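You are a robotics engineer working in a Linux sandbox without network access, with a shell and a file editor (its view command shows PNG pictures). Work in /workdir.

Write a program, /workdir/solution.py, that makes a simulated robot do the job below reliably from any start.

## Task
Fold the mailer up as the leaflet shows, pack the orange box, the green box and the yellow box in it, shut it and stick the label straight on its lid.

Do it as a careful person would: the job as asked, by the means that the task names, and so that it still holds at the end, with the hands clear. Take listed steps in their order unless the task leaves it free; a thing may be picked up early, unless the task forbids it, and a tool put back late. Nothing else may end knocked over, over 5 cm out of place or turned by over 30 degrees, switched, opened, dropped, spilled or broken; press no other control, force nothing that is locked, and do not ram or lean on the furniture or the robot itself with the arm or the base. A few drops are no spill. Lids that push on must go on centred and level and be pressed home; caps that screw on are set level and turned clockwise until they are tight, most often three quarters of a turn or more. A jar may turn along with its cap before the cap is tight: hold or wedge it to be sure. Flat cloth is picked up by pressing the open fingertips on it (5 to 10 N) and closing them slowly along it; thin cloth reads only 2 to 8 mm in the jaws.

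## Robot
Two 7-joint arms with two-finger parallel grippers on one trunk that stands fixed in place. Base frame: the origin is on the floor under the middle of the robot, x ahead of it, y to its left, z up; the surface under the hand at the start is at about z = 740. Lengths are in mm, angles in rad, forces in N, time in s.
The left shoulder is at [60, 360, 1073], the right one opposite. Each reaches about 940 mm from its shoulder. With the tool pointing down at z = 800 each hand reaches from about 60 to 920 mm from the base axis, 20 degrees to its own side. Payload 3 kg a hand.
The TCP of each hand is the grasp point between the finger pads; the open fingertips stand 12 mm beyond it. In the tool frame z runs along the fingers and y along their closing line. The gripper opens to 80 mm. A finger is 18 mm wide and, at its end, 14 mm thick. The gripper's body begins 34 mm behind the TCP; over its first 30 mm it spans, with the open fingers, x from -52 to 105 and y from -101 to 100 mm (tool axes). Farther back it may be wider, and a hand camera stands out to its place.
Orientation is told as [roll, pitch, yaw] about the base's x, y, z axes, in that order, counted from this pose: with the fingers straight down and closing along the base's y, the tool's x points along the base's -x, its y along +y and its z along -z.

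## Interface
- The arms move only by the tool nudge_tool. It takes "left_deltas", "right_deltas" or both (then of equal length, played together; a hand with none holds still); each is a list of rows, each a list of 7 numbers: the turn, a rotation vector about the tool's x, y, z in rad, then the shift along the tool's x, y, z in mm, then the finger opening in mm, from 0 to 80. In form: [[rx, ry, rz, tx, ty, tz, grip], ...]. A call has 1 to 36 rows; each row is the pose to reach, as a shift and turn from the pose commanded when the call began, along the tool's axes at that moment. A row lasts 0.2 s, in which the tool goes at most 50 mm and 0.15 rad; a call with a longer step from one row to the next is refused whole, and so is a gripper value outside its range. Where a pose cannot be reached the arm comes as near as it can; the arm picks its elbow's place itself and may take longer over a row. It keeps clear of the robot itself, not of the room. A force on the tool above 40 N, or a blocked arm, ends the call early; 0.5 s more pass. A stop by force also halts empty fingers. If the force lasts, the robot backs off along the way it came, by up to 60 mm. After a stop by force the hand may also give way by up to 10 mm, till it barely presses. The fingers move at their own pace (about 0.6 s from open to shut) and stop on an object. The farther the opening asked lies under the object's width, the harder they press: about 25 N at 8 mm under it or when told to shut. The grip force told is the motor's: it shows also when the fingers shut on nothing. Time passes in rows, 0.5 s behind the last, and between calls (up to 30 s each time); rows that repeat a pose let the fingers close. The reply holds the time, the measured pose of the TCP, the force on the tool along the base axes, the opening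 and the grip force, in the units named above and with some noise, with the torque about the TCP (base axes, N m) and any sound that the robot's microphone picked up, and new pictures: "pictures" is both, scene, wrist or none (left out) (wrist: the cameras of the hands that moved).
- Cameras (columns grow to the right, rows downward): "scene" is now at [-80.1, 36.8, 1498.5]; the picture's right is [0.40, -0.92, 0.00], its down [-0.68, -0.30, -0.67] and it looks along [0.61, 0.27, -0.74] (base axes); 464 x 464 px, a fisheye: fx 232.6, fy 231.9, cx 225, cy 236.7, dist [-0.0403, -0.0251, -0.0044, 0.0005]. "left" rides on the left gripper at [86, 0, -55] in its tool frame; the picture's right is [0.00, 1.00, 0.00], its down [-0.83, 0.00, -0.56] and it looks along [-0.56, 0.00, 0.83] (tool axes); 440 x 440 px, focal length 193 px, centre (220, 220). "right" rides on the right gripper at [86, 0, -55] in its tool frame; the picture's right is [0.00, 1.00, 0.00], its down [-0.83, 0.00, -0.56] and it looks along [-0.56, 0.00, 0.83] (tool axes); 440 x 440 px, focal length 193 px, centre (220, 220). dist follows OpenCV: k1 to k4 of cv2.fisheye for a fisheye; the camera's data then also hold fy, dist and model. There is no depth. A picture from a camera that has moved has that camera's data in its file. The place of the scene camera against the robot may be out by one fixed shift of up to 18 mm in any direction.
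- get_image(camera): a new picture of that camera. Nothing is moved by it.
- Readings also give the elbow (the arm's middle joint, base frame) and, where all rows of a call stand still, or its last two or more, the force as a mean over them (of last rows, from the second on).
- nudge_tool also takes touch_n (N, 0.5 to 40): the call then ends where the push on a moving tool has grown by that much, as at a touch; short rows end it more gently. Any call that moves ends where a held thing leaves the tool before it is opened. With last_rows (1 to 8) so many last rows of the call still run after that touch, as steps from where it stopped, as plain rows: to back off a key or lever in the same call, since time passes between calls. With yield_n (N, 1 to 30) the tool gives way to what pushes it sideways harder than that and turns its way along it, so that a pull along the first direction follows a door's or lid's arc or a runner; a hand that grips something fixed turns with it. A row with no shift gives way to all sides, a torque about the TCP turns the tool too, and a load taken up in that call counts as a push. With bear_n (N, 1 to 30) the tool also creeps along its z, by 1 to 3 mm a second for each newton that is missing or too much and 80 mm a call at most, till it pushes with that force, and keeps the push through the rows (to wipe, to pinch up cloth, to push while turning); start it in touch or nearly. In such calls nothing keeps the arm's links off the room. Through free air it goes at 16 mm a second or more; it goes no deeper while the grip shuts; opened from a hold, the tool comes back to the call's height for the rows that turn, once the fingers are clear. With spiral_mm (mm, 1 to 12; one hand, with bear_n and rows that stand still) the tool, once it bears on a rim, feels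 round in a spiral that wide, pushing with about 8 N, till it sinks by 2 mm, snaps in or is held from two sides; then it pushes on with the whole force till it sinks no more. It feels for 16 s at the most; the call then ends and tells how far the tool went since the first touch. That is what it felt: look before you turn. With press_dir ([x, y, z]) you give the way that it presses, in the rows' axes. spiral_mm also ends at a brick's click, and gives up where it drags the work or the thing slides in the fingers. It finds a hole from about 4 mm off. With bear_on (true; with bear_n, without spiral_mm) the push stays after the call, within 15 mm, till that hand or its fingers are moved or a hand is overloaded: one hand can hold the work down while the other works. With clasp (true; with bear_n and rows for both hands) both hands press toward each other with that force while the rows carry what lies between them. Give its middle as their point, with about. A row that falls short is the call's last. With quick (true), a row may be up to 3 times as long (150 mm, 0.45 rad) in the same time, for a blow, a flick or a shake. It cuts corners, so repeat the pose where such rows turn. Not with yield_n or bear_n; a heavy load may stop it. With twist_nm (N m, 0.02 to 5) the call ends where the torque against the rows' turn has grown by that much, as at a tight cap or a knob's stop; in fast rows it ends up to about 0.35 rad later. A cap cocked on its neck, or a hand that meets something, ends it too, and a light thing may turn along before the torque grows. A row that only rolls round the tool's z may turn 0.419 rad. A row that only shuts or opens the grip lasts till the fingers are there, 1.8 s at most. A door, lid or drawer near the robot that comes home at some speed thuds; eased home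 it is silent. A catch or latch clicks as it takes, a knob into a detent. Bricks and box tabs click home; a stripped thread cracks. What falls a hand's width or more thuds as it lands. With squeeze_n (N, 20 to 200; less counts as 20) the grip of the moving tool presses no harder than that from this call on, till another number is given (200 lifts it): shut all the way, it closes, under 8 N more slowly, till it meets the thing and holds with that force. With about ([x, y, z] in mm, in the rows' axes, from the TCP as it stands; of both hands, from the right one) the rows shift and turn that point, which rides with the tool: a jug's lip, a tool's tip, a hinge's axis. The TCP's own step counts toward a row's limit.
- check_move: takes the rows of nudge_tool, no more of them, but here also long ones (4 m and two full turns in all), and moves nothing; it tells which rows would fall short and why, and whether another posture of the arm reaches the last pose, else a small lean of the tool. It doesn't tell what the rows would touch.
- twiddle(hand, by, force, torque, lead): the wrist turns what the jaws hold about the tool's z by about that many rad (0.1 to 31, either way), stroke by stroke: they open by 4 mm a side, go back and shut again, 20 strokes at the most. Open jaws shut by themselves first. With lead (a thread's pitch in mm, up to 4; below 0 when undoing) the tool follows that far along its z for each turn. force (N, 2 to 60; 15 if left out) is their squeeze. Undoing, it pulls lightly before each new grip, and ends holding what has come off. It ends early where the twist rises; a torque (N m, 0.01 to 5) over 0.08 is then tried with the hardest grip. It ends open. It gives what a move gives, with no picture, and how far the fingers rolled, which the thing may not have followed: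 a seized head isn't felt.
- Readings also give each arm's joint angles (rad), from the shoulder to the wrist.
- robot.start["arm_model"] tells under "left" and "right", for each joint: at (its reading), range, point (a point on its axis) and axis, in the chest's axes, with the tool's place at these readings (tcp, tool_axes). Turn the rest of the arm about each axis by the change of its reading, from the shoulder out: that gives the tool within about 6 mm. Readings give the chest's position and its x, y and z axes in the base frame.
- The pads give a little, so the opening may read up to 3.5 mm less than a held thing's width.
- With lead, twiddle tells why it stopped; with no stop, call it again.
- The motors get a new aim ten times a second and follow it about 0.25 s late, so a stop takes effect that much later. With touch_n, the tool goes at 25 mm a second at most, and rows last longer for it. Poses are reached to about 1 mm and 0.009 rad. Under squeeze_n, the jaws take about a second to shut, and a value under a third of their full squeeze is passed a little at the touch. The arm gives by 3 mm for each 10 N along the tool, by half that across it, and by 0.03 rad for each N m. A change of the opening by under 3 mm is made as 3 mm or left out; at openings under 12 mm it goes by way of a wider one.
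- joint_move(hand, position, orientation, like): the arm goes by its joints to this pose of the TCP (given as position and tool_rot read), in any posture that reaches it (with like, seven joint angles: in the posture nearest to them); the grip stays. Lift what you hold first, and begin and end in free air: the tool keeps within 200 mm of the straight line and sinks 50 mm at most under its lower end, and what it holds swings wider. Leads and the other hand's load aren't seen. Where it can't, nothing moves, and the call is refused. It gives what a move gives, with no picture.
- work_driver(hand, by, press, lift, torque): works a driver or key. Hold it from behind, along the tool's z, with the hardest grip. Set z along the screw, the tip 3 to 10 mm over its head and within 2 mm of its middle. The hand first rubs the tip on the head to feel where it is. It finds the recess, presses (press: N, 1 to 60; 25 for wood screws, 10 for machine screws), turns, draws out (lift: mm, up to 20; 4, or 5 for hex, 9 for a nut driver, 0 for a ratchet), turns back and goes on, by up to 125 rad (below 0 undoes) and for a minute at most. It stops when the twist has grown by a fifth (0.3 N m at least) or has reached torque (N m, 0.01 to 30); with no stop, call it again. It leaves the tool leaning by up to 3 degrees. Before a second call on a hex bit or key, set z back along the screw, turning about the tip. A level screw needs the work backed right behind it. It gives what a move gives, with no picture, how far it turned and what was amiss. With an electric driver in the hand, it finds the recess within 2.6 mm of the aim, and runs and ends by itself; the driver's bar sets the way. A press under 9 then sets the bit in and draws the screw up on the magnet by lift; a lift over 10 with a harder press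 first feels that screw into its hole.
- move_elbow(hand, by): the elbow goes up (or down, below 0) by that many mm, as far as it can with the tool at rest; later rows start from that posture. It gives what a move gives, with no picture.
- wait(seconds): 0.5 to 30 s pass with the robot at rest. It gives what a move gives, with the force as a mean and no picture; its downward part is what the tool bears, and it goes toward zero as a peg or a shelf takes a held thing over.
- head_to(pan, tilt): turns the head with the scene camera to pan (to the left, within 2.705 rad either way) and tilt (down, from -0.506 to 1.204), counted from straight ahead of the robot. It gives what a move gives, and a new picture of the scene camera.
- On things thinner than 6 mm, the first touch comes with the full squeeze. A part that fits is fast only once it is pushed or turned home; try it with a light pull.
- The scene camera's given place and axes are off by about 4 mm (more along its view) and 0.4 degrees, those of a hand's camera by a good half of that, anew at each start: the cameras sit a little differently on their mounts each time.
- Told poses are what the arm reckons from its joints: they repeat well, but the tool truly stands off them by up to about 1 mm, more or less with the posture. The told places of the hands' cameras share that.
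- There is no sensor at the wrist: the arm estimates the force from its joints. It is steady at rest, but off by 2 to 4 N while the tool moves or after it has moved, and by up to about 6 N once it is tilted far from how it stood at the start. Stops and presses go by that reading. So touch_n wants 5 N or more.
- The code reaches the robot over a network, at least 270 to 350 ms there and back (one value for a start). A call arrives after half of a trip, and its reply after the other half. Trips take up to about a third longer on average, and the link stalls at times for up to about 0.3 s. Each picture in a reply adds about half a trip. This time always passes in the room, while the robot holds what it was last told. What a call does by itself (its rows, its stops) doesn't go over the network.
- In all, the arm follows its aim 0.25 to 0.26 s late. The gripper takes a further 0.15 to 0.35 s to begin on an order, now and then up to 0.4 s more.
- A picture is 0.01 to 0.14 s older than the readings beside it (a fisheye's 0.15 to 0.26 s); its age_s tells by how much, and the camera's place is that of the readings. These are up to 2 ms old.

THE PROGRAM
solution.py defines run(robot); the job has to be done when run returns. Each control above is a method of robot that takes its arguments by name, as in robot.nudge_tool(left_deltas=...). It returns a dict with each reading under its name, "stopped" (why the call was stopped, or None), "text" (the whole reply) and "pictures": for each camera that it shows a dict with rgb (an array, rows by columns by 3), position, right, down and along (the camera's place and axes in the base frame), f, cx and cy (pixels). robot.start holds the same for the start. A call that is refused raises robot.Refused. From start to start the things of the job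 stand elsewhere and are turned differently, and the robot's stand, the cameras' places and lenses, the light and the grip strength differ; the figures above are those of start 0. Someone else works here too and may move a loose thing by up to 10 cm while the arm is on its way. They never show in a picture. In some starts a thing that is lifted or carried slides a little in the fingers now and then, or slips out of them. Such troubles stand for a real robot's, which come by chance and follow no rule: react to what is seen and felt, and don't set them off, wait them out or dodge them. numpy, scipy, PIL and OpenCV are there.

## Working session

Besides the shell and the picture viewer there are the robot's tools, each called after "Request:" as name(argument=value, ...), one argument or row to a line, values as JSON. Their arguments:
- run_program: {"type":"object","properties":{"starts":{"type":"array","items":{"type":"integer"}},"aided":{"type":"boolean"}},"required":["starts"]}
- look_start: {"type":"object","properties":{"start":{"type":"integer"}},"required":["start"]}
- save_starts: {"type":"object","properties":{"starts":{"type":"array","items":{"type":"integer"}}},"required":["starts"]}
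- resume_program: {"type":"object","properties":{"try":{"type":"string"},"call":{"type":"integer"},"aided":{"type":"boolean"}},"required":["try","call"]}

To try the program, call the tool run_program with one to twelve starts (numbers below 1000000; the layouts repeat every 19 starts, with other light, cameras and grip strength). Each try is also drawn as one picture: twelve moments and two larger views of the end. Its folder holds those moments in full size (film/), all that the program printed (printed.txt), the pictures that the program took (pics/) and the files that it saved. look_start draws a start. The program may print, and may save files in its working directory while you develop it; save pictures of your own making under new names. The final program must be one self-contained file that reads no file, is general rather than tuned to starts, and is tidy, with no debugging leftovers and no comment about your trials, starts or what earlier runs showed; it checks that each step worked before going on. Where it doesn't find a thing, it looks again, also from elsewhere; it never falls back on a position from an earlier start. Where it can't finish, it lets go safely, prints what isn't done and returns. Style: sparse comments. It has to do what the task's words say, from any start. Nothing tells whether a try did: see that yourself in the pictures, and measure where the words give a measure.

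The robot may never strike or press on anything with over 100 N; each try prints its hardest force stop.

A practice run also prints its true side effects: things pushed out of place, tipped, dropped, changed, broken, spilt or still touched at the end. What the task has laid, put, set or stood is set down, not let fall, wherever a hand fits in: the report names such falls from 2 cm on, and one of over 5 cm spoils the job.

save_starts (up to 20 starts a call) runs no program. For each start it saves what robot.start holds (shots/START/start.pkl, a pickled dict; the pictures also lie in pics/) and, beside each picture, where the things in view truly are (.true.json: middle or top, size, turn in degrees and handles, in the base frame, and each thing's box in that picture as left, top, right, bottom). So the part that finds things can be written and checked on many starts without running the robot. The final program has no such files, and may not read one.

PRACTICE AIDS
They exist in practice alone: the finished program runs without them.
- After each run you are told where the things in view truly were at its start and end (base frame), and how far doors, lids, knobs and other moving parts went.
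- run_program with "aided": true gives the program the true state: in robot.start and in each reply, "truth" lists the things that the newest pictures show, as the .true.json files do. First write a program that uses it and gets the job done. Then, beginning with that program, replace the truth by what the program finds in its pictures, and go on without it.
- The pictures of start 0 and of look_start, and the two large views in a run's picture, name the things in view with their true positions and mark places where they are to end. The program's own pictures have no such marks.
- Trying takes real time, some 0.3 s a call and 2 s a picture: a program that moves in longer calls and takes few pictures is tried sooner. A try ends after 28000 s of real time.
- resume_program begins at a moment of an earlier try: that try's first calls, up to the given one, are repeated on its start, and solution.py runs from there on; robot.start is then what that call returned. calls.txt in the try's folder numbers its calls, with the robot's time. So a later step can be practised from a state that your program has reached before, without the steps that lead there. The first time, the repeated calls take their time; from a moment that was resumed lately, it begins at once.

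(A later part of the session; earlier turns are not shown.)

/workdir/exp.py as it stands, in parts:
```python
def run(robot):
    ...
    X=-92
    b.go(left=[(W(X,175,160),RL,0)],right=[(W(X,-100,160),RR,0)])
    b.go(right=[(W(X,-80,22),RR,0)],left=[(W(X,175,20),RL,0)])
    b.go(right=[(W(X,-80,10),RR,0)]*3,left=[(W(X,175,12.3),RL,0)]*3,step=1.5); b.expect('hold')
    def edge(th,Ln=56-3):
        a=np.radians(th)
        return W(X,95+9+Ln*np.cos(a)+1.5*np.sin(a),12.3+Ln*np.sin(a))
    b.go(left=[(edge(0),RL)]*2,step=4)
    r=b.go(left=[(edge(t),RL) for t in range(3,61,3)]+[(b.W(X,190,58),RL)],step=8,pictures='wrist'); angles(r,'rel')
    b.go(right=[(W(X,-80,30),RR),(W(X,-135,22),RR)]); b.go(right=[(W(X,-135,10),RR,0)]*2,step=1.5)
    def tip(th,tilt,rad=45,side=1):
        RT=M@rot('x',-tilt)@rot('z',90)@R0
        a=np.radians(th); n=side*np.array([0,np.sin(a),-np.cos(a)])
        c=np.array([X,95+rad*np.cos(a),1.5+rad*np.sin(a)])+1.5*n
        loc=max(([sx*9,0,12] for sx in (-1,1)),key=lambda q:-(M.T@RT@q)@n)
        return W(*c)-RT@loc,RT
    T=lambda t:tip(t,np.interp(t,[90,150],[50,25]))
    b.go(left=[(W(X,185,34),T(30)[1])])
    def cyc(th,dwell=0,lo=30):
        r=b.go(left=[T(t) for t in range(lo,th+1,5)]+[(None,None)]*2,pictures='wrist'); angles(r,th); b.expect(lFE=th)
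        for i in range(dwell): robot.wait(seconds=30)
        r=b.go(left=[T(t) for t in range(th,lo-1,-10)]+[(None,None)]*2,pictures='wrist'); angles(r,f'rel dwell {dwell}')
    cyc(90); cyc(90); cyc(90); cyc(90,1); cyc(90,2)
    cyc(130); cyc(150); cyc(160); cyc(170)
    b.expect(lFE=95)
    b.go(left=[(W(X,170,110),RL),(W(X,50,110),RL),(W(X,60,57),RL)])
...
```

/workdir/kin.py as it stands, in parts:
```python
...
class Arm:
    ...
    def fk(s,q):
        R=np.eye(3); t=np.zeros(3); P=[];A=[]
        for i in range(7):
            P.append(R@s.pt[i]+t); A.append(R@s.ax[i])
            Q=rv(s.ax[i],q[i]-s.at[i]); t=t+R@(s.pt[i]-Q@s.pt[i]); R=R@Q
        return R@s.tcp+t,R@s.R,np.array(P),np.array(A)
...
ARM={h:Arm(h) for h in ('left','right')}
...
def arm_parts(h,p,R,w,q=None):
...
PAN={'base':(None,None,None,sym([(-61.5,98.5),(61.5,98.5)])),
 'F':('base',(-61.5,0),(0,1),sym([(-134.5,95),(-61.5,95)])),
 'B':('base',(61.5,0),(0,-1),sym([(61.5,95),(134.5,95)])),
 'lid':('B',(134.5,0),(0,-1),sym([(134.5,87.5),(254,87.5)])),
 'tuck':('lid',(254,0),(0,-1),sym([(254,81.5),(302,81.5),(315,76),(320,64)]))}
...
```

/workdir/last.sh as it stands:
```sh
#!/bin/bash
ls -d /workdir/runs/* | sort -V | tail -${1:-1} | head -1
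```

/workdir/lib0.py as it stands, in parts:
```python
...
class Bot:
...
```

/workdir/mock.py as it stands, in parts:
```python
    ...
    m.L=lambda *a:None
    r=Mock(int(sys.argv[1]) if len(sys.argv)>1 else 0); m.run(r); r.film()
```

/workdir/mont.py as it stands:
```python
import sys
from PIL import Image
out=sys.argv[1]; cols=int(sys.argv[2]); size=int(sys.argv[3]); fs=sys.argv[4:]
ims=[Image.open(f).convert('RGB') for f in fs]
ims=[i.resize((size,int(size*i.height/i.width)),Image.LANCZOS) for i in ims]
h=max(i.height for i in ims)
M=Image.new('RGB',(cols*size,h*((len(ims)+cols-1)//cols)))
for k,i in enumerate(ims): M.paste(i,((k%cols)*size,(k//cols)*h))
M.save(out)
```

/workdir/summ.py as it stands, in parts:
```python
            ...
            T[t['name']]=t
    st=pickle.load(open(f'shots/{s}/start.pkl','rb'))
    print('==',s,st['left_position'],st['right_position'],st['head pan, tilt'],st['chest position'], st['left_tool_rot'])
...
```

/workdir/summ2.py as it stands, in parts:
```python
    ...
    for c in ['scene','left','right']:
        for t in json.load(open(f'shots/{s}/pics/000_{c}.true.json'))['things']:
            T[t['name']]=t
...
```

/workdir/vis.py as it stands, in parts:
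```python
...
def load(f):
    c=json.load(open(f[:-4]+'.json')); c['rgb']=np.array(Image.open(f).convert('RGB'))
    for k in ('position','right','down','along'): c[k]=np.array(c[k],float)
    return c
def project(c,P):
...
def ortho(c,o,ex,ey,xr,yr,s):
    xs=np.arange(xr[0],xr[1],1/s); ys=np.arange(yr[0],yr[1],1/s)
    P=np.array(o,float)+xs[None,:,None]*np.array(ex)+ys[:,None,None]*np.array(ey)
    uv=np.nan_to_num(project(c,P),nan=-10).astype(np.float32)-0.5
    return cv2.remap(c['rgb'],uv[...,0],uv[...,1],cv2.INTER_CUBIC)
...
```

View /workdir/v/a.png

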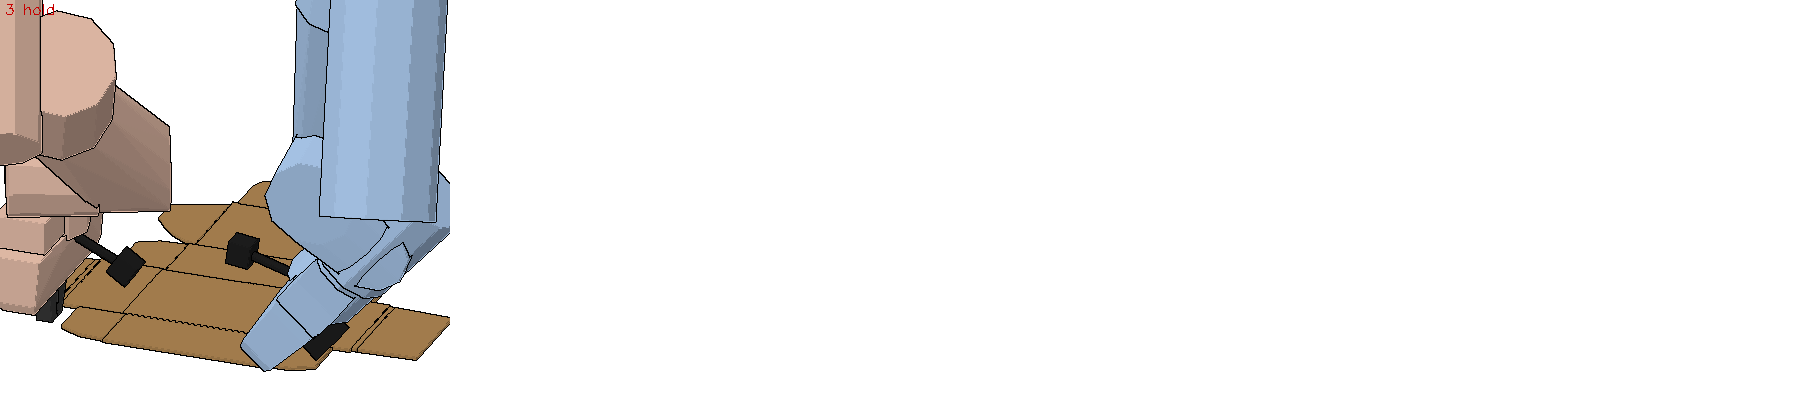

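Request:
run_program(
  starts=[2],
  aided=true,
)

```text
start 2: the program crashed; ended at 26 s after 9 calls; force stops 1, the hardest at 40 N; side effects: sk box right front ear is still touched; picture: runs/011_start2/film.png
truly, at the start (base frame, mm): mailer middle [455.0, -37.0, 741.0], turned -91.0 degrees; orange box middle [673.0, -384.0, 756.0], turned 88.0 degrees; mailer inside top [459.0, -37.0, 743.0], turned -91.0 degrees; green box middle [590.0, -376.0, 756.0], turned 81.0 degrees; yellow box middle [506.0, -368.0, 756.0], turned 87.0 degrees; label middle [618.0, 248.0, 815.0], turned -61.0 degrees; mailer right inner wall middle [452.0, -251.0, 741.0], turned to 0.0 degrees (shut 90.0, open 0.0); mailer right wall top middle [453.0, -212.0, 741.0], turned to 0.0 degrees (shut 90.0, open 0.0); mailer right outer wall middle [453.0, -172.0, 741.0], turned to 0.0 degrees (shut 90.0, open 0.0); service kit board middle [589.0, -376.0, 744.0], turned 85.0 degrees; mailer right back ear middle [550.0, -161.0, 741.0], turned to 0.0 degrees (shut 90.0, open 0.0); mailer left front ear middle [360.0, 87.0, 741.0], turned to -0.0 degrees (shut 90.0, open 0.0); mailer left outer wall middle [457.0, 98.0, 741.0], turned to 0.0 degrees (shut 90.0, open 0.0); mailer right front ear middle [357.0, -159.0, 741.0], turned to 0.0 degrees (shut 90.0, open 0.0); mailer front wall middle [357.0, -36.0, 741.0], turned to 0.0 degrees (shut 90.0, open 0.0); mailer left wall top middle [458.0, 138.0, 741.0], turned to 0.0 degrees (shut 90.0, open 0.0)
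truly, at the end (base frame, mm): mailer middle [455.0, -39.0, 742.0], turned -91.0 degrees; mailer inside top [459.0, -39.0, 743.0], turned -91.0 degrees; label middle [618.0, 248.0, 815.0], turned -61.0 degrees; mailer right front ear middle [358.0, -161.0, 741.0], turned to -0.0 degrees (shut 90.0, open 0.0); mailer left front ear middle [360.0, 82.0, 752.0], turned to 22.8 degrees (shut 90.0, open 0.0); mailer right outer wall middle [454.0, -174.0, 742.0], turned to 0.1 degrees (shut 90.0, open 0.0); mailer left wall top middle [457.0, 135.0, 742.0], turned to 0.0 degrees (shut 90.0, open 0.0); mailer left outer wall middle [457.0, 96.0, 742.0], turned to 0.0 degrees (shut 90.0, open 0.0); mailer right wall top middle [454.0, -214.0, 742.0], turned to -0.0 degrees (shut 90.0, open 0.0); mailer left inner wall middle [457.0, 175.0, 742.0], turned to 0.0 degrees (shut 90.0, open 0.0); mailer front wall middle [358.0, -39.0, 741.0], turned to -0.0 degrees (shut 90.0, open 0.0); mailer right back ear middle [551.0, -163.0, 742.0], turned to 0.0 degrees (shut 90.0, open 0.0); mailer left back ear middle [553.0, 82.0, 742.0], turned to 0.0 degrees (shut 90.0, open 0.0); mailer back wall middle [554.0, -40.0, 741.0], turned to 0.0 degrees (shut 90.0, open 0.0); mailer right lid wing middle [649.0, -156.0, 742.0], turned to 0.0 degrees (shut 90.0, open 0.0); mailer left lid wing middle [651.0, 73.0, 742.0], turned to 0.0 degrees (shut 90.0, open 0.0)
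truly, parts that move: mailer right inner wall turns from 90 (shut) to 0 (open) degrees: 0 at the start, 0 to 0 on the way, -0 at the end; mailer right wall top turns from 90 (shut) to 0 (open) degrees: 0 at the start, 0 to 0 on the way, -0 at the end; mailer right outer wall turns from 90 (shut) to 0 (open) degrees: 0 at the start, 0 to 0.1 on the way, 0.1 at the end; mailer right back ear turns from 90 (shut) to 0 (open) degrees: 0 at the start, 0 to 0 on the way, 0 at the end; mailer left front ear turns from 90 (shut) to 0 (open) degrees: -0 at the start, -0 to 23.7 on the way, 22.8 at the end; mailer left outer wall turns from 90 (shut) to 0 (open) degrees: 0 at the start, 0 to 0 on the way, 0 at the end; mailer right front ear turns from 90 (shut) to 0 (open) degrees: 0 at the start, -0.1 to 0.3 on the way, -0 at the end; mailer front wall turns from 90 (shut) to 0 (open) degrees: 0 at the start, -0.2 to 0 on the way, -0 at the end
Traceback (most recent call last):
  File "solution.py", line 118, in run
    cyc(90); cyc(90); cyc(90); cyc(90,1); cyc(90,2)
    ~~~^^^^
  File "solution.py", line 115, in cyc
    r=b.go(left=[T(t) for t in range(lo,th+1,5)]+[(None,None)]*2,pictures='wrist'); angles(r,th); b.expect(lFE=th)
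  File "solution.py", line 63, in go
    if s.last['stopped'] and 'passed its limit' in s.last['stopped']: raise RuntimeError(s.last['stopped'])
                                                                      ^^^^^^^^^^^^^^^^^^^^^^^^^^^^^^^^^^^^^
RuntimeError: stopped in row 3 (right hand): the force on the tool passed its limit at 40 N (the readings are from after the stop); the commanded pose is now the measured one
```

```bash
cd /workdir; grep -v "^t=" $(./last.sh)/log.txt | sed "s/'M.*0), //"; grep -i "stop\|short" $(./last.sh)/log.txt
```

```text
    rel {'left front ear': 23.7}
t=25.6 l [-91.8 160.5  25.9] e[0. 0. 0.] F[-3.7  0.6 -1.9] w0 r [ -91.2 -135.4   18.1] e[ 0.8 -0.4  8.1] F[-2.7  1.1  0.8] w10 stopped in row 3 (right hand): the force on the tool passed its limit  ['stops so far: 1, the hardest at 40 N']
```

```bash
cd /workdir; sed -i "s/b.go(left=\[(W(X,185,34),T(30)\[1\])\])/b.go(left=[(W(X,190,34),T(30)[1]),(W(X,185,17),None),(W(X,150,17),None)])/; s/range(3,61,3)/range(3,67,3)/" exp.py; sed -i "s#r.film()#r.film('v/film.png')#" mock.py; cat lib0.py exp.py > solution.py; python3 mock.py 2 | grep -v "^[0-9]*  lfing+/lFE:[-0-9.]* lfing-/lFE:[-0-9.]*$"
cat > ovl.py <<'E'
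from kin import *
from vis import *
ims=[]
for st in (0,3):
    S=pickle.load(open(f'shots/{st}/start.pkl','rb')); c=S['pictures']['scene']; im=cv2.resize(c['rgb'],None,fx=2,fy=2,interpolation=cv2.INTER_CUBIC)
    for h in ARM:
        q=np.array(S[h+'_joint angles']); p,R,_,_=ARM[h].fk(q)
        for pt in arm_parts(h,p,R,80,q):
            cv2.polylines(im,[cv2.convexHull((project(c,pt.V)*2).astype(np.int32))],True,(255,0,0),1)
    ims.append(im[50:520])
Image.fromarray(np.hstack(ims)).save('v/a.png')
E
python3 ovl.py
```

```text
3  rfing+/F:-6.4 rfing-/F:-6.4 rblock/rFE:5.7
7  rfing+/rFE:-6.4 rfing-/rFE:-6.4
8  lblock/table:4.7
```

View /workdir/v/a.png

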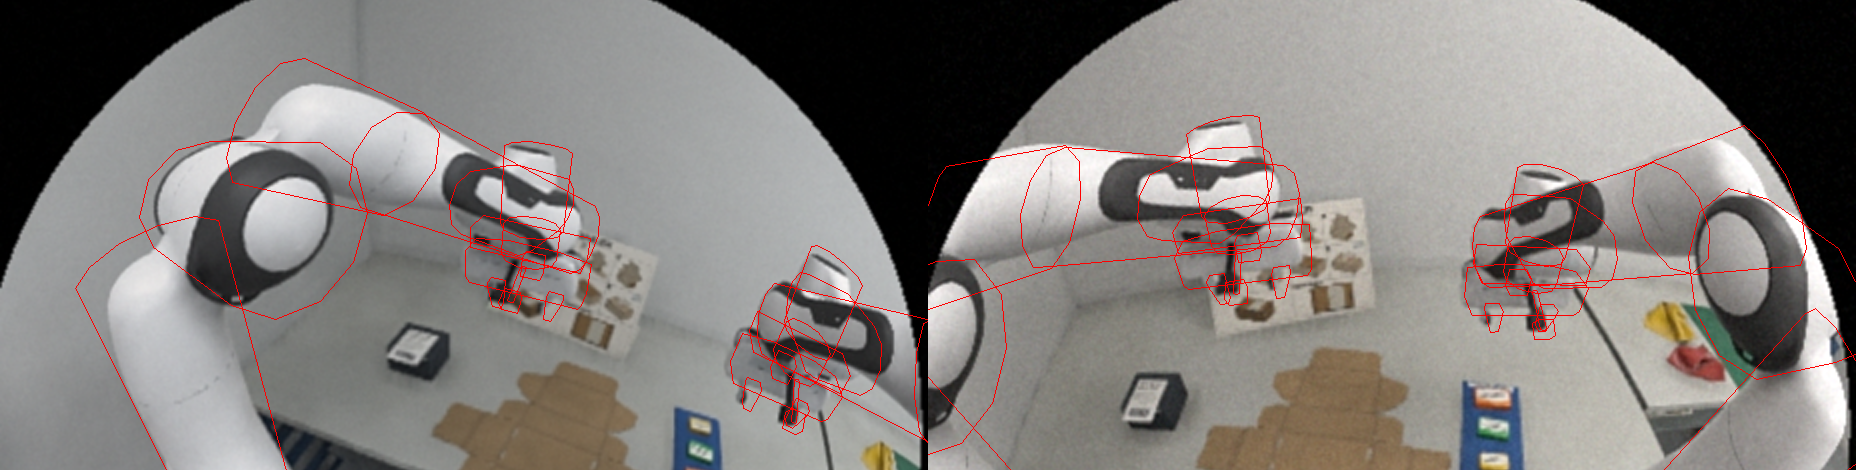

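Request:
run_program(
  starts=[2],
  aided=true,
)

```text
start 2: the program ran to its end; ended at 240 s after 40 calls; force stops 0; side effects: sk box right front ear is still touched; picture: runs/012_start2/film.png
truly, at the start (base frame, mm): mailer middle [455.0, -37.0, 741.0], turned -91.0 degrees; orange box middle [673.0, -384.0, 756.0], turned 88.0 degrees; mailer inside top [459.0, -37.0, 743.0], turned -91.0 degrees; green box middle [590.0, -376.0, 756.0], turned 81.0 degrees; yellow box middle [506.0, -368.0, 756.0], turned 87.0 degrees; label middle [618.0, 248.0, 815.0], turned -61.0 degrees; mailer right inner wall middle [452.0, -251.0, 741.0], turned to 0.0 degrees (shut 90.0, open 0.0); mailer right wall top middle [453.0, -212.0, 741.0], turned to 0.0 degrees (shut 90.0, open 0.0); mailer right outer wall middle [453.0, -172.0, 741.0], turned to 0.0 degrees (shut 90.0, open 0.0); service kit board middle [589.0, -376.0, 744.0], turned 85.0 degrees; mailer right back ear middle [550.0, -161.0, 741.0], turned to 0.0 degrees (shut 90.0, open 0.0); mailer left front ear middle [360.0, 87.0, 741.0], turned to -0.0 degrees (shut 90.0, open 0.0); mailer left outer wall middle [457.0, 98.0, 741.0], turned to 0.0 degrees (shut 90.0, open 0.0); mailer right front ear middle [357.0, -159.0, 741.0], turned to 0.0 degrees (shut 90.0, open 0.0); mailer front wall middle [357.0, -36.0, 741.0], turned to 0.0 degrees (shut 90.0, open 0.0); mailer left wall top middle [458.0, 138.0, 741.0], turned to 0.0 degrees (shut 90.0, open 0.0)
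truly, at the end (base frame, mm): mailer middle [457.0, -38.0, 742.0], turned -91.0 degrees; mailer inside top [461.0, -38.0, 743.0], turned -91.0 degrees; mailer right front ear middle [359.0, -160.0, 741.0], turned to -0.1 degrees (shut 90.0, open 0.0); mailer left front ear middle [361.0, 81.0, 757.0], turned to 34.2 degrees (shut 90.0, open 0.0); mailer front wall middle [359.0, -37.0, 741.0], turned to -0.1 degrees (shut 90.0, open 0.0); mailer right outer wall middle [455.0, -173.0, 742.0], turned to 0.1 degrees (shut 90.0, open 0.0); mailer right wall top middle [455.0, -213.0, 742.0], turned to -0.0 degrees (shut 90.0, open 0.0); mailer left outer wall middle [458.0, 97.0, 742.0], turned to -0.0 degrees (shut 90.0, open 0.0); mailer left wall top middle [458.0, 137.0, 742.0], turned to -0.0 degrees (shut 90.0, open 0.0); mailer left inner wall middle [459.0, 176.0, 742.0], turned to -0.0 degrees (shut 90.0, open 0.0); mailer right back ear middle [552.0, -162.0, 742.0], turned to 1.0 degrees (shut 90.0, open 0.0); mailer left back ear middle [555.0, 83.0, 742.0], turned to -0.0 degrees (shut 90.0, open 0.0); mailer back wall middle [555.0, -39.0, 742.0], turned to 0.0 degrees (shut 90.0, open 0.0); mailer right lid wing middle [650.0, -155.0, 742.0], turned to 1.1 degrees (shut 90.0, open 0.0); mailer lid middle [651.0, -40.0, 742.0], turned to 0.0 degrees (shut 90.0, open 0.0); service kit board middle [589.0, -376.0, 744.0], turned 85.0 degrees
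truly, parts that move: mailer right inner wall turns from 90 (shut) to 0 (open) degrees: 0 at the start, 0 to 0 on the way, -0 at the end; mailer right wall top turns from 90 (shut) to 0 (open) degrees: 0 at the start, 0 to 0 on the way, -0 at the end; mailer right outer wall turns from 90 (shut) to 0 (open) degrees: 0 at the start, 0 to 0.3 on the way, 0.1 at the end; mailer right back ear turns from 90 (shut) to 0 (open) degrees: 0 at the start, 0 to 1.3 on the way, 1 at the end; mailer left front ear turns from 90 (shut) to 0 (open) degrees: -0 at the start, -0 to 169.3 on the way, 34.2 at the end; mailer left outer wall turns from 90 (shut) to 0 (open) degrees: 0 at the start, -0.1 to 0 on the way, -0 at the end; mailer right front ear turns from 90 (shut) to 0 (open) degrees: 0 at the start, -0.1 to 0.3 on the way, -0.1 at the end; mailer front wall turns from 90 (shut) to 0 (open) degrees: 0 at the start, -0.2 to 0 on the way, -0.1 at the end
```

```bash
cd /workdir; grep -v "^t=" $(./last.sh)/log.txt | sed "s/'M.*0), //"; grep -i "stop\|short" $(./last.sh)/log.txt
```

```text
    rel {'left front ear': 27.6}
    90 {'left front ear': 88.4, 'right back ear': 1.3}
    rel dwell 0 {'left front ear': 44.7, 'right back ear': 1.3}
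    90 {'left front ear': 88.5, 'right back ear': 1.3}
    rel dwell 0 {'left front ear': 47.5, 'right back ear': 1.3}
    90 {'left front ear': 88.8, 'right back ear': 1.3}
    rel dwell 0 {'left front ear': 49.1, 'right back ear': 1.3}
    90 {'left front ear': 88.6, 'right back ear': 1.3}
    rel dwell 1 {'left front ear': 50.9, 'right back ear': 1.2}
    90 {'left front ear': 88.2, 'right back ear': 1.2}
    rel dwell 2 {'left front ear': 50.9, 'right back ear': 1.1}
    130 {'left front ear': 128.0, 'right back ear': 1.1}
    rel dwell 0 {'left front ear': 67.1, 'right back ear': 1.1}
    150 {'left front ear': 148.2, 'right back ear': 1.1}
    rel dwell 0 {'left front ear': 79.0, 'right back ear': 1.1}
    160 {'left front ear': 158.4, 'right back ear': 1.1}
    rel dwell 0 {'left front ear': 87.4, 'right back ear': 1.1}
    170 {'left front ear': 169.3, 'right back ear': 1.1}
    rel dwell 0 {'left front ear': 94.8, 'right back ear': 1.1}
    80 {'left front ear': 78.5, 'right back ear': 1.1}
    rel {'left front ear': 78.5, 'right back ear': 1.1}
    60 {'left front ear': 58.5, 'right back ear': 1.1}
    rel {'left front ear': 75.1, 'right back ear': 1.1}
    40 {'left front ear': 38.9, 'right back ear': 1.0}
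    rel {'left front ear': 68.4, 'right back ear': 1.0}
    20 {'left front ear': 19.6, 'right back ear': 1.0}
    rel {'left front ear': 49.0, 'right back ear': 1.0}
    5 {'left front ear': 5.0, 'right back ear': 1.0}
    rel {'left front ear': 34.2, 'right back ear': 1.0}
```

```bash
cd /workdir
cat > lay.py <<'E'
from vis import *
ims=[]
for s in range(19):
    S=pickle.load(open(f'shots/{s}/start.pkl','rb'))
    im=ortho(S['pictures']['scene'],[0,0,740],[0,-1,0],[-1,0,0],(-650,650),(-1100,-150),0.29)
    T={t['name']:t for c in ('scene','left','right') for t in json.load(open(f'shots/{s}/pics/000_{c}.true.json'))['things']}
    e=[]
    for c in ('scene','left','right'):
        o=ortho(S['pictures'][c],[0,0,740],[1,0,0],[0,1,0],(150,520),(-600,600),1).astype(float)
        g=o.min(2); ok=(g[:,3:]>0)&(g[:,:-3]>0); d=np.where(ok,g[:,3:]-g[:,:-3],0); sc=(d>25).sum(0); e.append((150+1+sc.argmax(),int(sc.max())))
    print(s,T['mailer']['centre'][:2],T['mailer']['yaw']+90,e)
    for x in range(200,1100,100): cv2.putText(im,str(x),(0,int((1100-x)*0.29)+3),0,0.3,(255,0,0),1)
    cv2.putText(im,str(s),(180,15),0,0.6,(255,0,0),2)
    ims.append(im)
ims.append(ims[0]*0)
Image.fromarray(np.vstack([np.hstack(ims[i:i+5]) for i in range(0,20,5)])).save('v/a.png')
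E
python3 lay.py
```

```text
0 [523.0, 65.0] -5.0 [(np.int64(391), 202), (np.int64(416), 568), (np.int64(399), 515)]
1 [483.0, 99.0] 29.0 [(np.int64(332), 429), (np.int64(391), 266), (np.int64(348), 527)]
2 [455.0, -37.0] -1.0 [(np.int64(329), 366), (np.int64(223), 475), (np.int64(287), 403)]
3 [415.0, 44.0] -13.0 [(np.int64(301), 249), (np.int64(357), 604), (np.int64(517), 40)]
4 [518.0, 72.0] -11.0 [(np.int64(364), 85), (np.int64(348), 573), (np.int64(439), 270)]
5 [454.0, 56.0] -39.0 [(np.int64(276), 474), (np.int64(417), 436), (np.int64(300), 429)]
6 [523.0, 58.0] -28.0 [(np.int64(332), 244), (np.int64(363), 257), (np.int64(403), 214)]
7 [571.0, -93.0] -25.0 [(np.int64(396), 75), (np.int64(445), 312), (np.int64(397), 526)]
8 [518.0, -83.0] 13.0 [(np.int64(398), 226), (np.int64(399), 496), (np.int64(400), 423)]
9 [379.0, -63.0] 1.0 [(np.int64(254), 379), (np.int64(311), 515), (np.int64(441), 99)]
10 [550.0, 70.0] 35.0 [(np.int64(396), 412), (np.int64(403), 349), (np.int64(479), 169)]
11 [569.0, -43.0] 29.0 [(np.int64(384), 254), (np.int64(437), 242), (np.int64(401), 516)]
12 [383.0, -130.0] -16.0 [(np.int64(250), 164), (np.int64(317), 480), (np.int64(253), 338)]
13 [548.0, 58.0] -21.0 [(np.int64(153), 342), (np.int64(419), 301), (np.int64(418), 86)]
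14 [507.0, -35.0] -20.0 [(np.int64(331), 720), (np.int64(350), 588), (np.int64(350), 514)]
15 [575.0, -66.0] 33.0 [(np.int64(391), 74), (np.int64(402), 397), (np.int64(401), 442)]
16 [466.0, 105.0] -18.0 [(np.int64(334), 502), (np.int64(363), 313), (np.int64(436), 472)]
17 [444.0, 102.0] -24.0 [(np.int64(299), 341), (np.int64(463), 432), (np.int64(308), 436)]
18 [458.0, -22.0] -21.0 [(np.int64(517), 80), (np.int64(369), 372), (np.int64(317), 469)]
```

View /workdir/v/a.png

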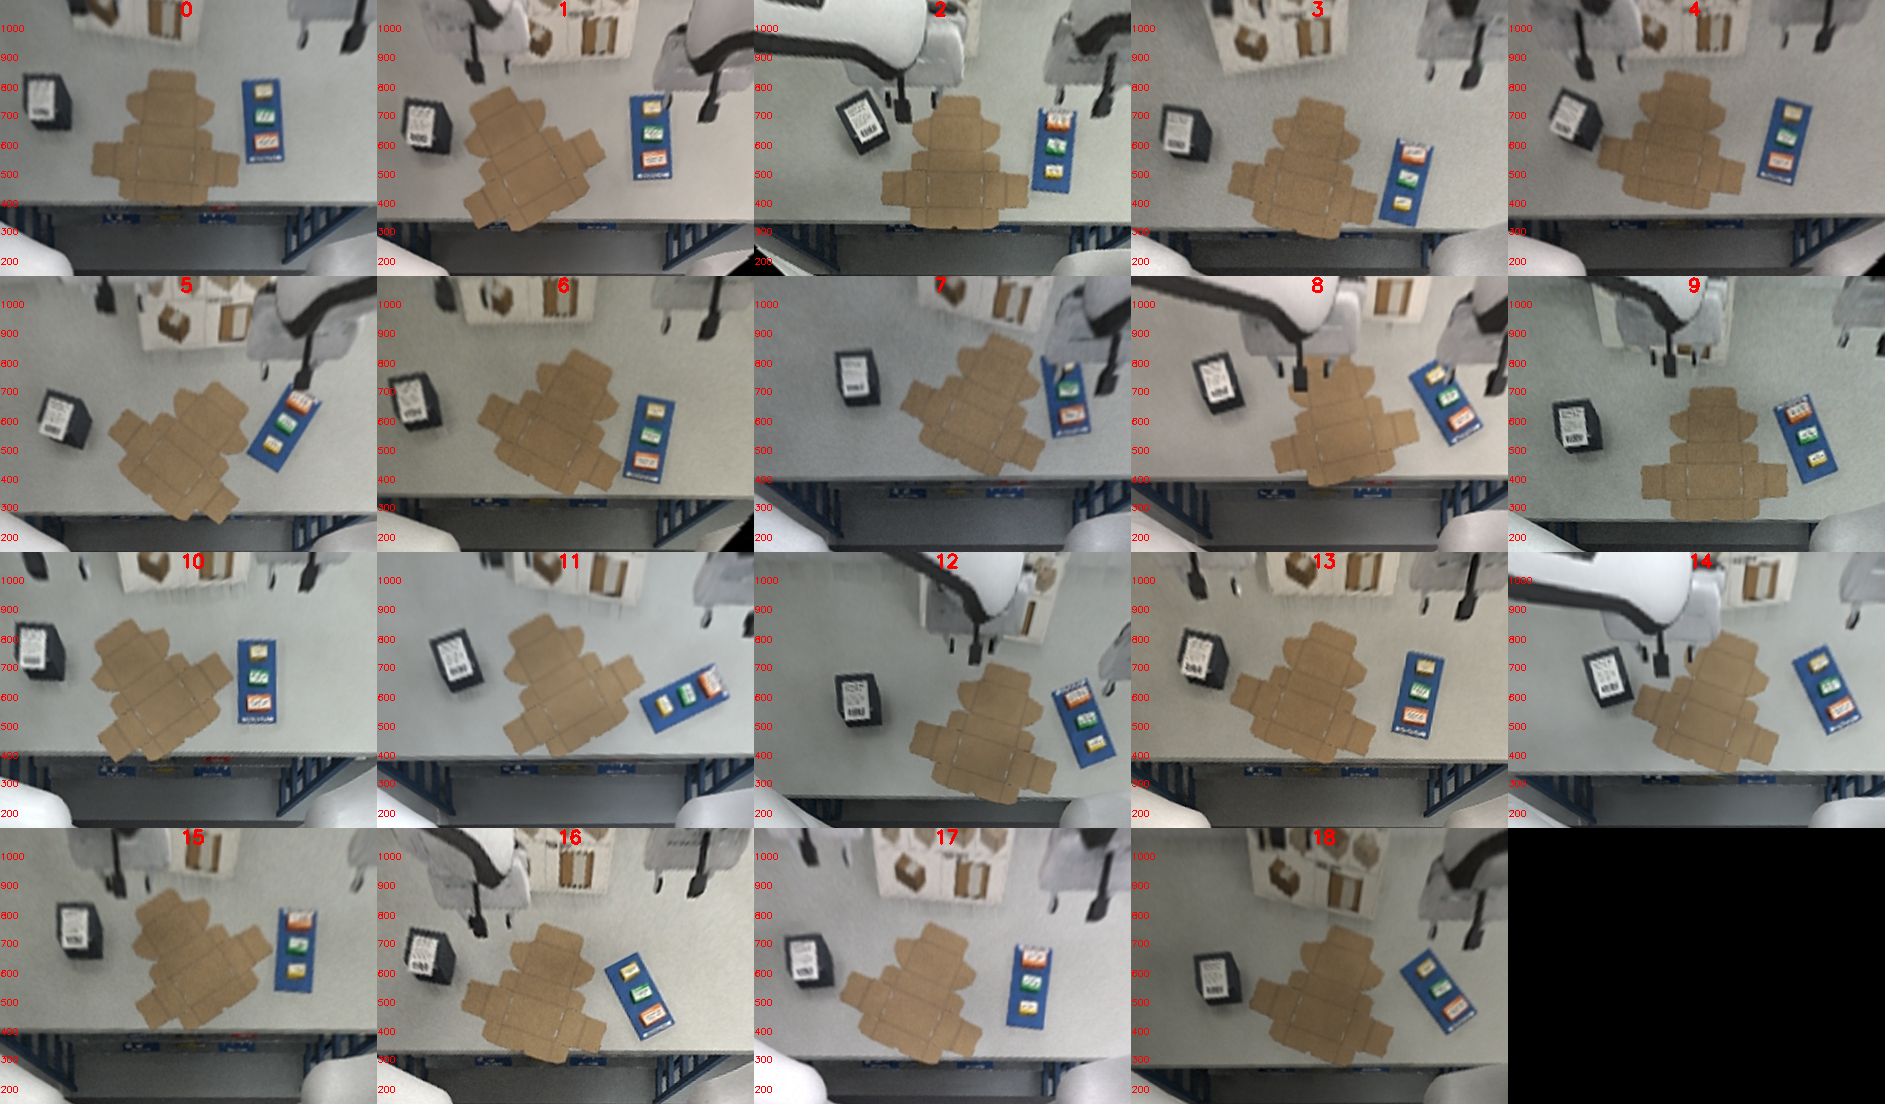

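```bash
cd /workdir && ls && wc -l *.py && cat lib0.py
```

```text
exp.py
kin.py
last.sh
lay.py
lib0.py
mock.py
mont.py
ovl.py
pics
runs
shots
solution.py
start0
summ.py
summ2.py
v
vis.py
   33 exp.py
  160 kin.py
   16 lay.py
   91 lib0.py
   57 mock.py
    9 mont.py
   11 ovl.py
  124 solution.py
   11 summ.py
   17 summ2.py
   27 vis.py
  556 total
import numpy as np, cv2, pickle
from scipy.spatial.transform import Rotation as Rot
np.set_printoptions(precision=1, suppress=True, linewidth=200)
R0 = np.diag([-1.0, 1.0, -1.0])
def rot(axis, deg):
    a = {'x': [1, 0, 0], 'y': [0, 1, 0], 'z': [0, 0, 1]}[axis] if isinstance(axis, str) else axis
    a = np.array(a, float)
    return Rot.from_rotvec(a / np.linalg.norm(a) * np.radians(deg)).as_matrix()
def L(*a):
    with open('log.txt', 'a') as f: print(*a, file=f)
class Bot:
    def __init__(s, robot):
        s.r = robot; s.last = robot.start; s.cmd = {}; s.grip = {}
        for h in ('left', 'right'):
            s.cmd[h] = s.pose(h); s.grip[h] = min(80.0, s.last[h + '_width'])
    def pose(s, h):
        return np.array(s.last[h + '_position'], float), Rot.from_euler('xyz', s.last[h + '_tool_rot']).as_matrix() @ R0
    def show(s):
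        L(f"t={s.last['clock']:.1f}", *[f"{h[0]} {s.loc(s.pose(h)[0])} e{s.M.T @ (s.pose(h)[0] - s.cmd[h][0])} F{s.M.T @ np.array(s.last[h + '_ft_force'])} w{s.last[h + '_width']:.0f}" for h in ('left', 'right')], (s.last['stopped'] or '')[:70], [l[:200] for l in s.last['text'].split('\n') if not l.startswith(('clock','left_','right_','chest','head','left joints','right joints','stopped','truth'))] or '')
    def expect(s, snap=None, **ang):
        if getattr(s.r, 'is_mock', False) is True:
            s.r.O, s.r.M = s.O, s.M; s.r.ang.update(ang)
            if snap: s.r.snap(snap)
    M = np.eye(3); O = np.zeros(3)
    def loc(s, p): return s.M.T @ (np.array(p) - s.O)
    def W(s, x, y, z): return s.O + s.M @ np.array([x, y, z], float)
    def go(s, step=40, turn=0.13, log=True, **kw):
        paths = {h: kw.pop(h) for h in ('left', 'right') if h in kw}
        n = len(next(iter(paths.values())))
        rows = {h: [] for h in paths}
        cur = {h: (*s.cmd[h], s.grip[h]) for h in paths}
        for i in range(n):
            tgt = {}
            k = 1
            for h in paths:
                w = paths[h][i]
                p = cur[h][0] if w[0] is None else np.array(w[0], float)
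                R = cur[h][1] if w[1] is None else w[1]
                g = cur[h][2] if len(w) < 3 or w[2] is None else w[2]
                rv = Rot.from_matrix(cur[h][1].T @ R).as_rotvec()
                k = max(k, int(np.ceil(np.linalg.norm(p - cur[h][0]) / step)), int(np.ceil(np.linalg.norm(rv) / turn)))
                tgt[h] = (p, R, g, rv)
            for h in paths:
                p, R, g, rv = tgt[h]
                for j in range(1, k + 1):
                    rows[h].append((cur[h][0] + (p - cur[h][0]) * j / k, cur[h][1] @ Rot.from_rotvec(rv * j / k).as_matrix(), g))
                cur[h] = (p, R, g)
        N = len(next(iter(rows.values())))
        pics = kw.pop('pictures', None)
        for a in range(0, N, 36):
            args = dict(kw)
            for h in paths:
                p0, Rc = s.cmd[h]
                args[h + '_deltas'] = [[*map(float, Rot.from_matrix(Rc.T @ R).as_rotvec()), *map(float, Rc.T @ (p - p0)), float(g)] for p, R, g in rows[h][a:a + 36]]
            if pics and a + 36 >= N: args['pictures'] = pics
            s.last = s.r.nudge_tool(**args)
            for h in paths:
                p, R, g = rows[h][a:a + 36][-1]
                s.cmd[h] = (p, R); s.grip[h] = g
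                if s.last['stopped'] or 'bear_n' in kw or 'yield_n' in kw or np.linalg.norm(s.pose(h)[0] - p) > 8:
                    s.cmd[h] = s.pose(h)
            if log: s.show()
            if s.last['stopped'] and 'passed its limit' in s.last['stopped']: raise RuntimeError(s.last['stopped'])
            if s.last['stopped']: break
        return s.last
Ct = np.array([[0,1,0],[-0.8277,0,-0.5612],[-0.5612,0,0.8277]]).T
def campose(c, look, right=None):
    look = np.array(look, float); look /= np.linalg.norm(look)
    if right is None:
        right = np.cross([0,0,1], look)
    right = np.array(right, float); right -= look*(right@look); right /= np.linalg.norm(right)
    down = np.cross(look, right)
    R = np.array([right, down, look]).T @ Ct.T
    return np.array(c) - R @ np.array([86,0,-55.]), R
def angles(r, tag=''):
    out = {}
    for t in r.get('truth') or []:
        if 'now' in t: out[t['name'][7:]] = t['now']
        elif t['name'] == 'mailer': out['M'] = (t['centre'], t['yaw'], t['tilt'])
    L('   ', tag, {k: v for k, v in out.items() if k == 'M' or abs(v) > 0.4})
    return out
def truth_frame(b):
    T = {t['name'][7:]: t for t in b.r.start['truth']}
    ref = {'left inner wall': (0, 214.2), 'right inner wall': (0, -214.2), 'left back ear': (96.5, 122.9), 'right back ear': (96.5, -122.9), 'left front ear': (-96.5, 122.9), 'right front ear': (-96.5, -122.9),
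           'left outer wall': (0, 135), 'right outer wall': (0, -135), 'left wall top': (0, 174.9), 'right wall top': (0, -174.9), 'lid': (194.4, 0), 'back wall': (98, 0), 'front wall': (-98, 0), '': (0, 0), 'left lid wing': (194.5, 114.6), 'right lid wing': (194.5, -114.6)}
    names = [t['name'] for t in b.r.start['truth']]
    K = [k for k in ref if ('mailer ' + k).strip() in names]
    A = np.array([complex(*ref[k]) for k in K]); B = np.array([complex(*[t for t in b.r.start['truth'] if t['name'] == ('mailer ' + k).strip()][0]['centre'][:2]) for k in K])
    z = np.sum((B - B.mean()) * np.conj(A - A.mean())); z /= abs(z); o = B.mean() - z * A.mean()
    b.M = rot('z', np.degrees(np.angle(z))); b.O = np.array([o.real, o.imag, 740.])
    return b.M
```

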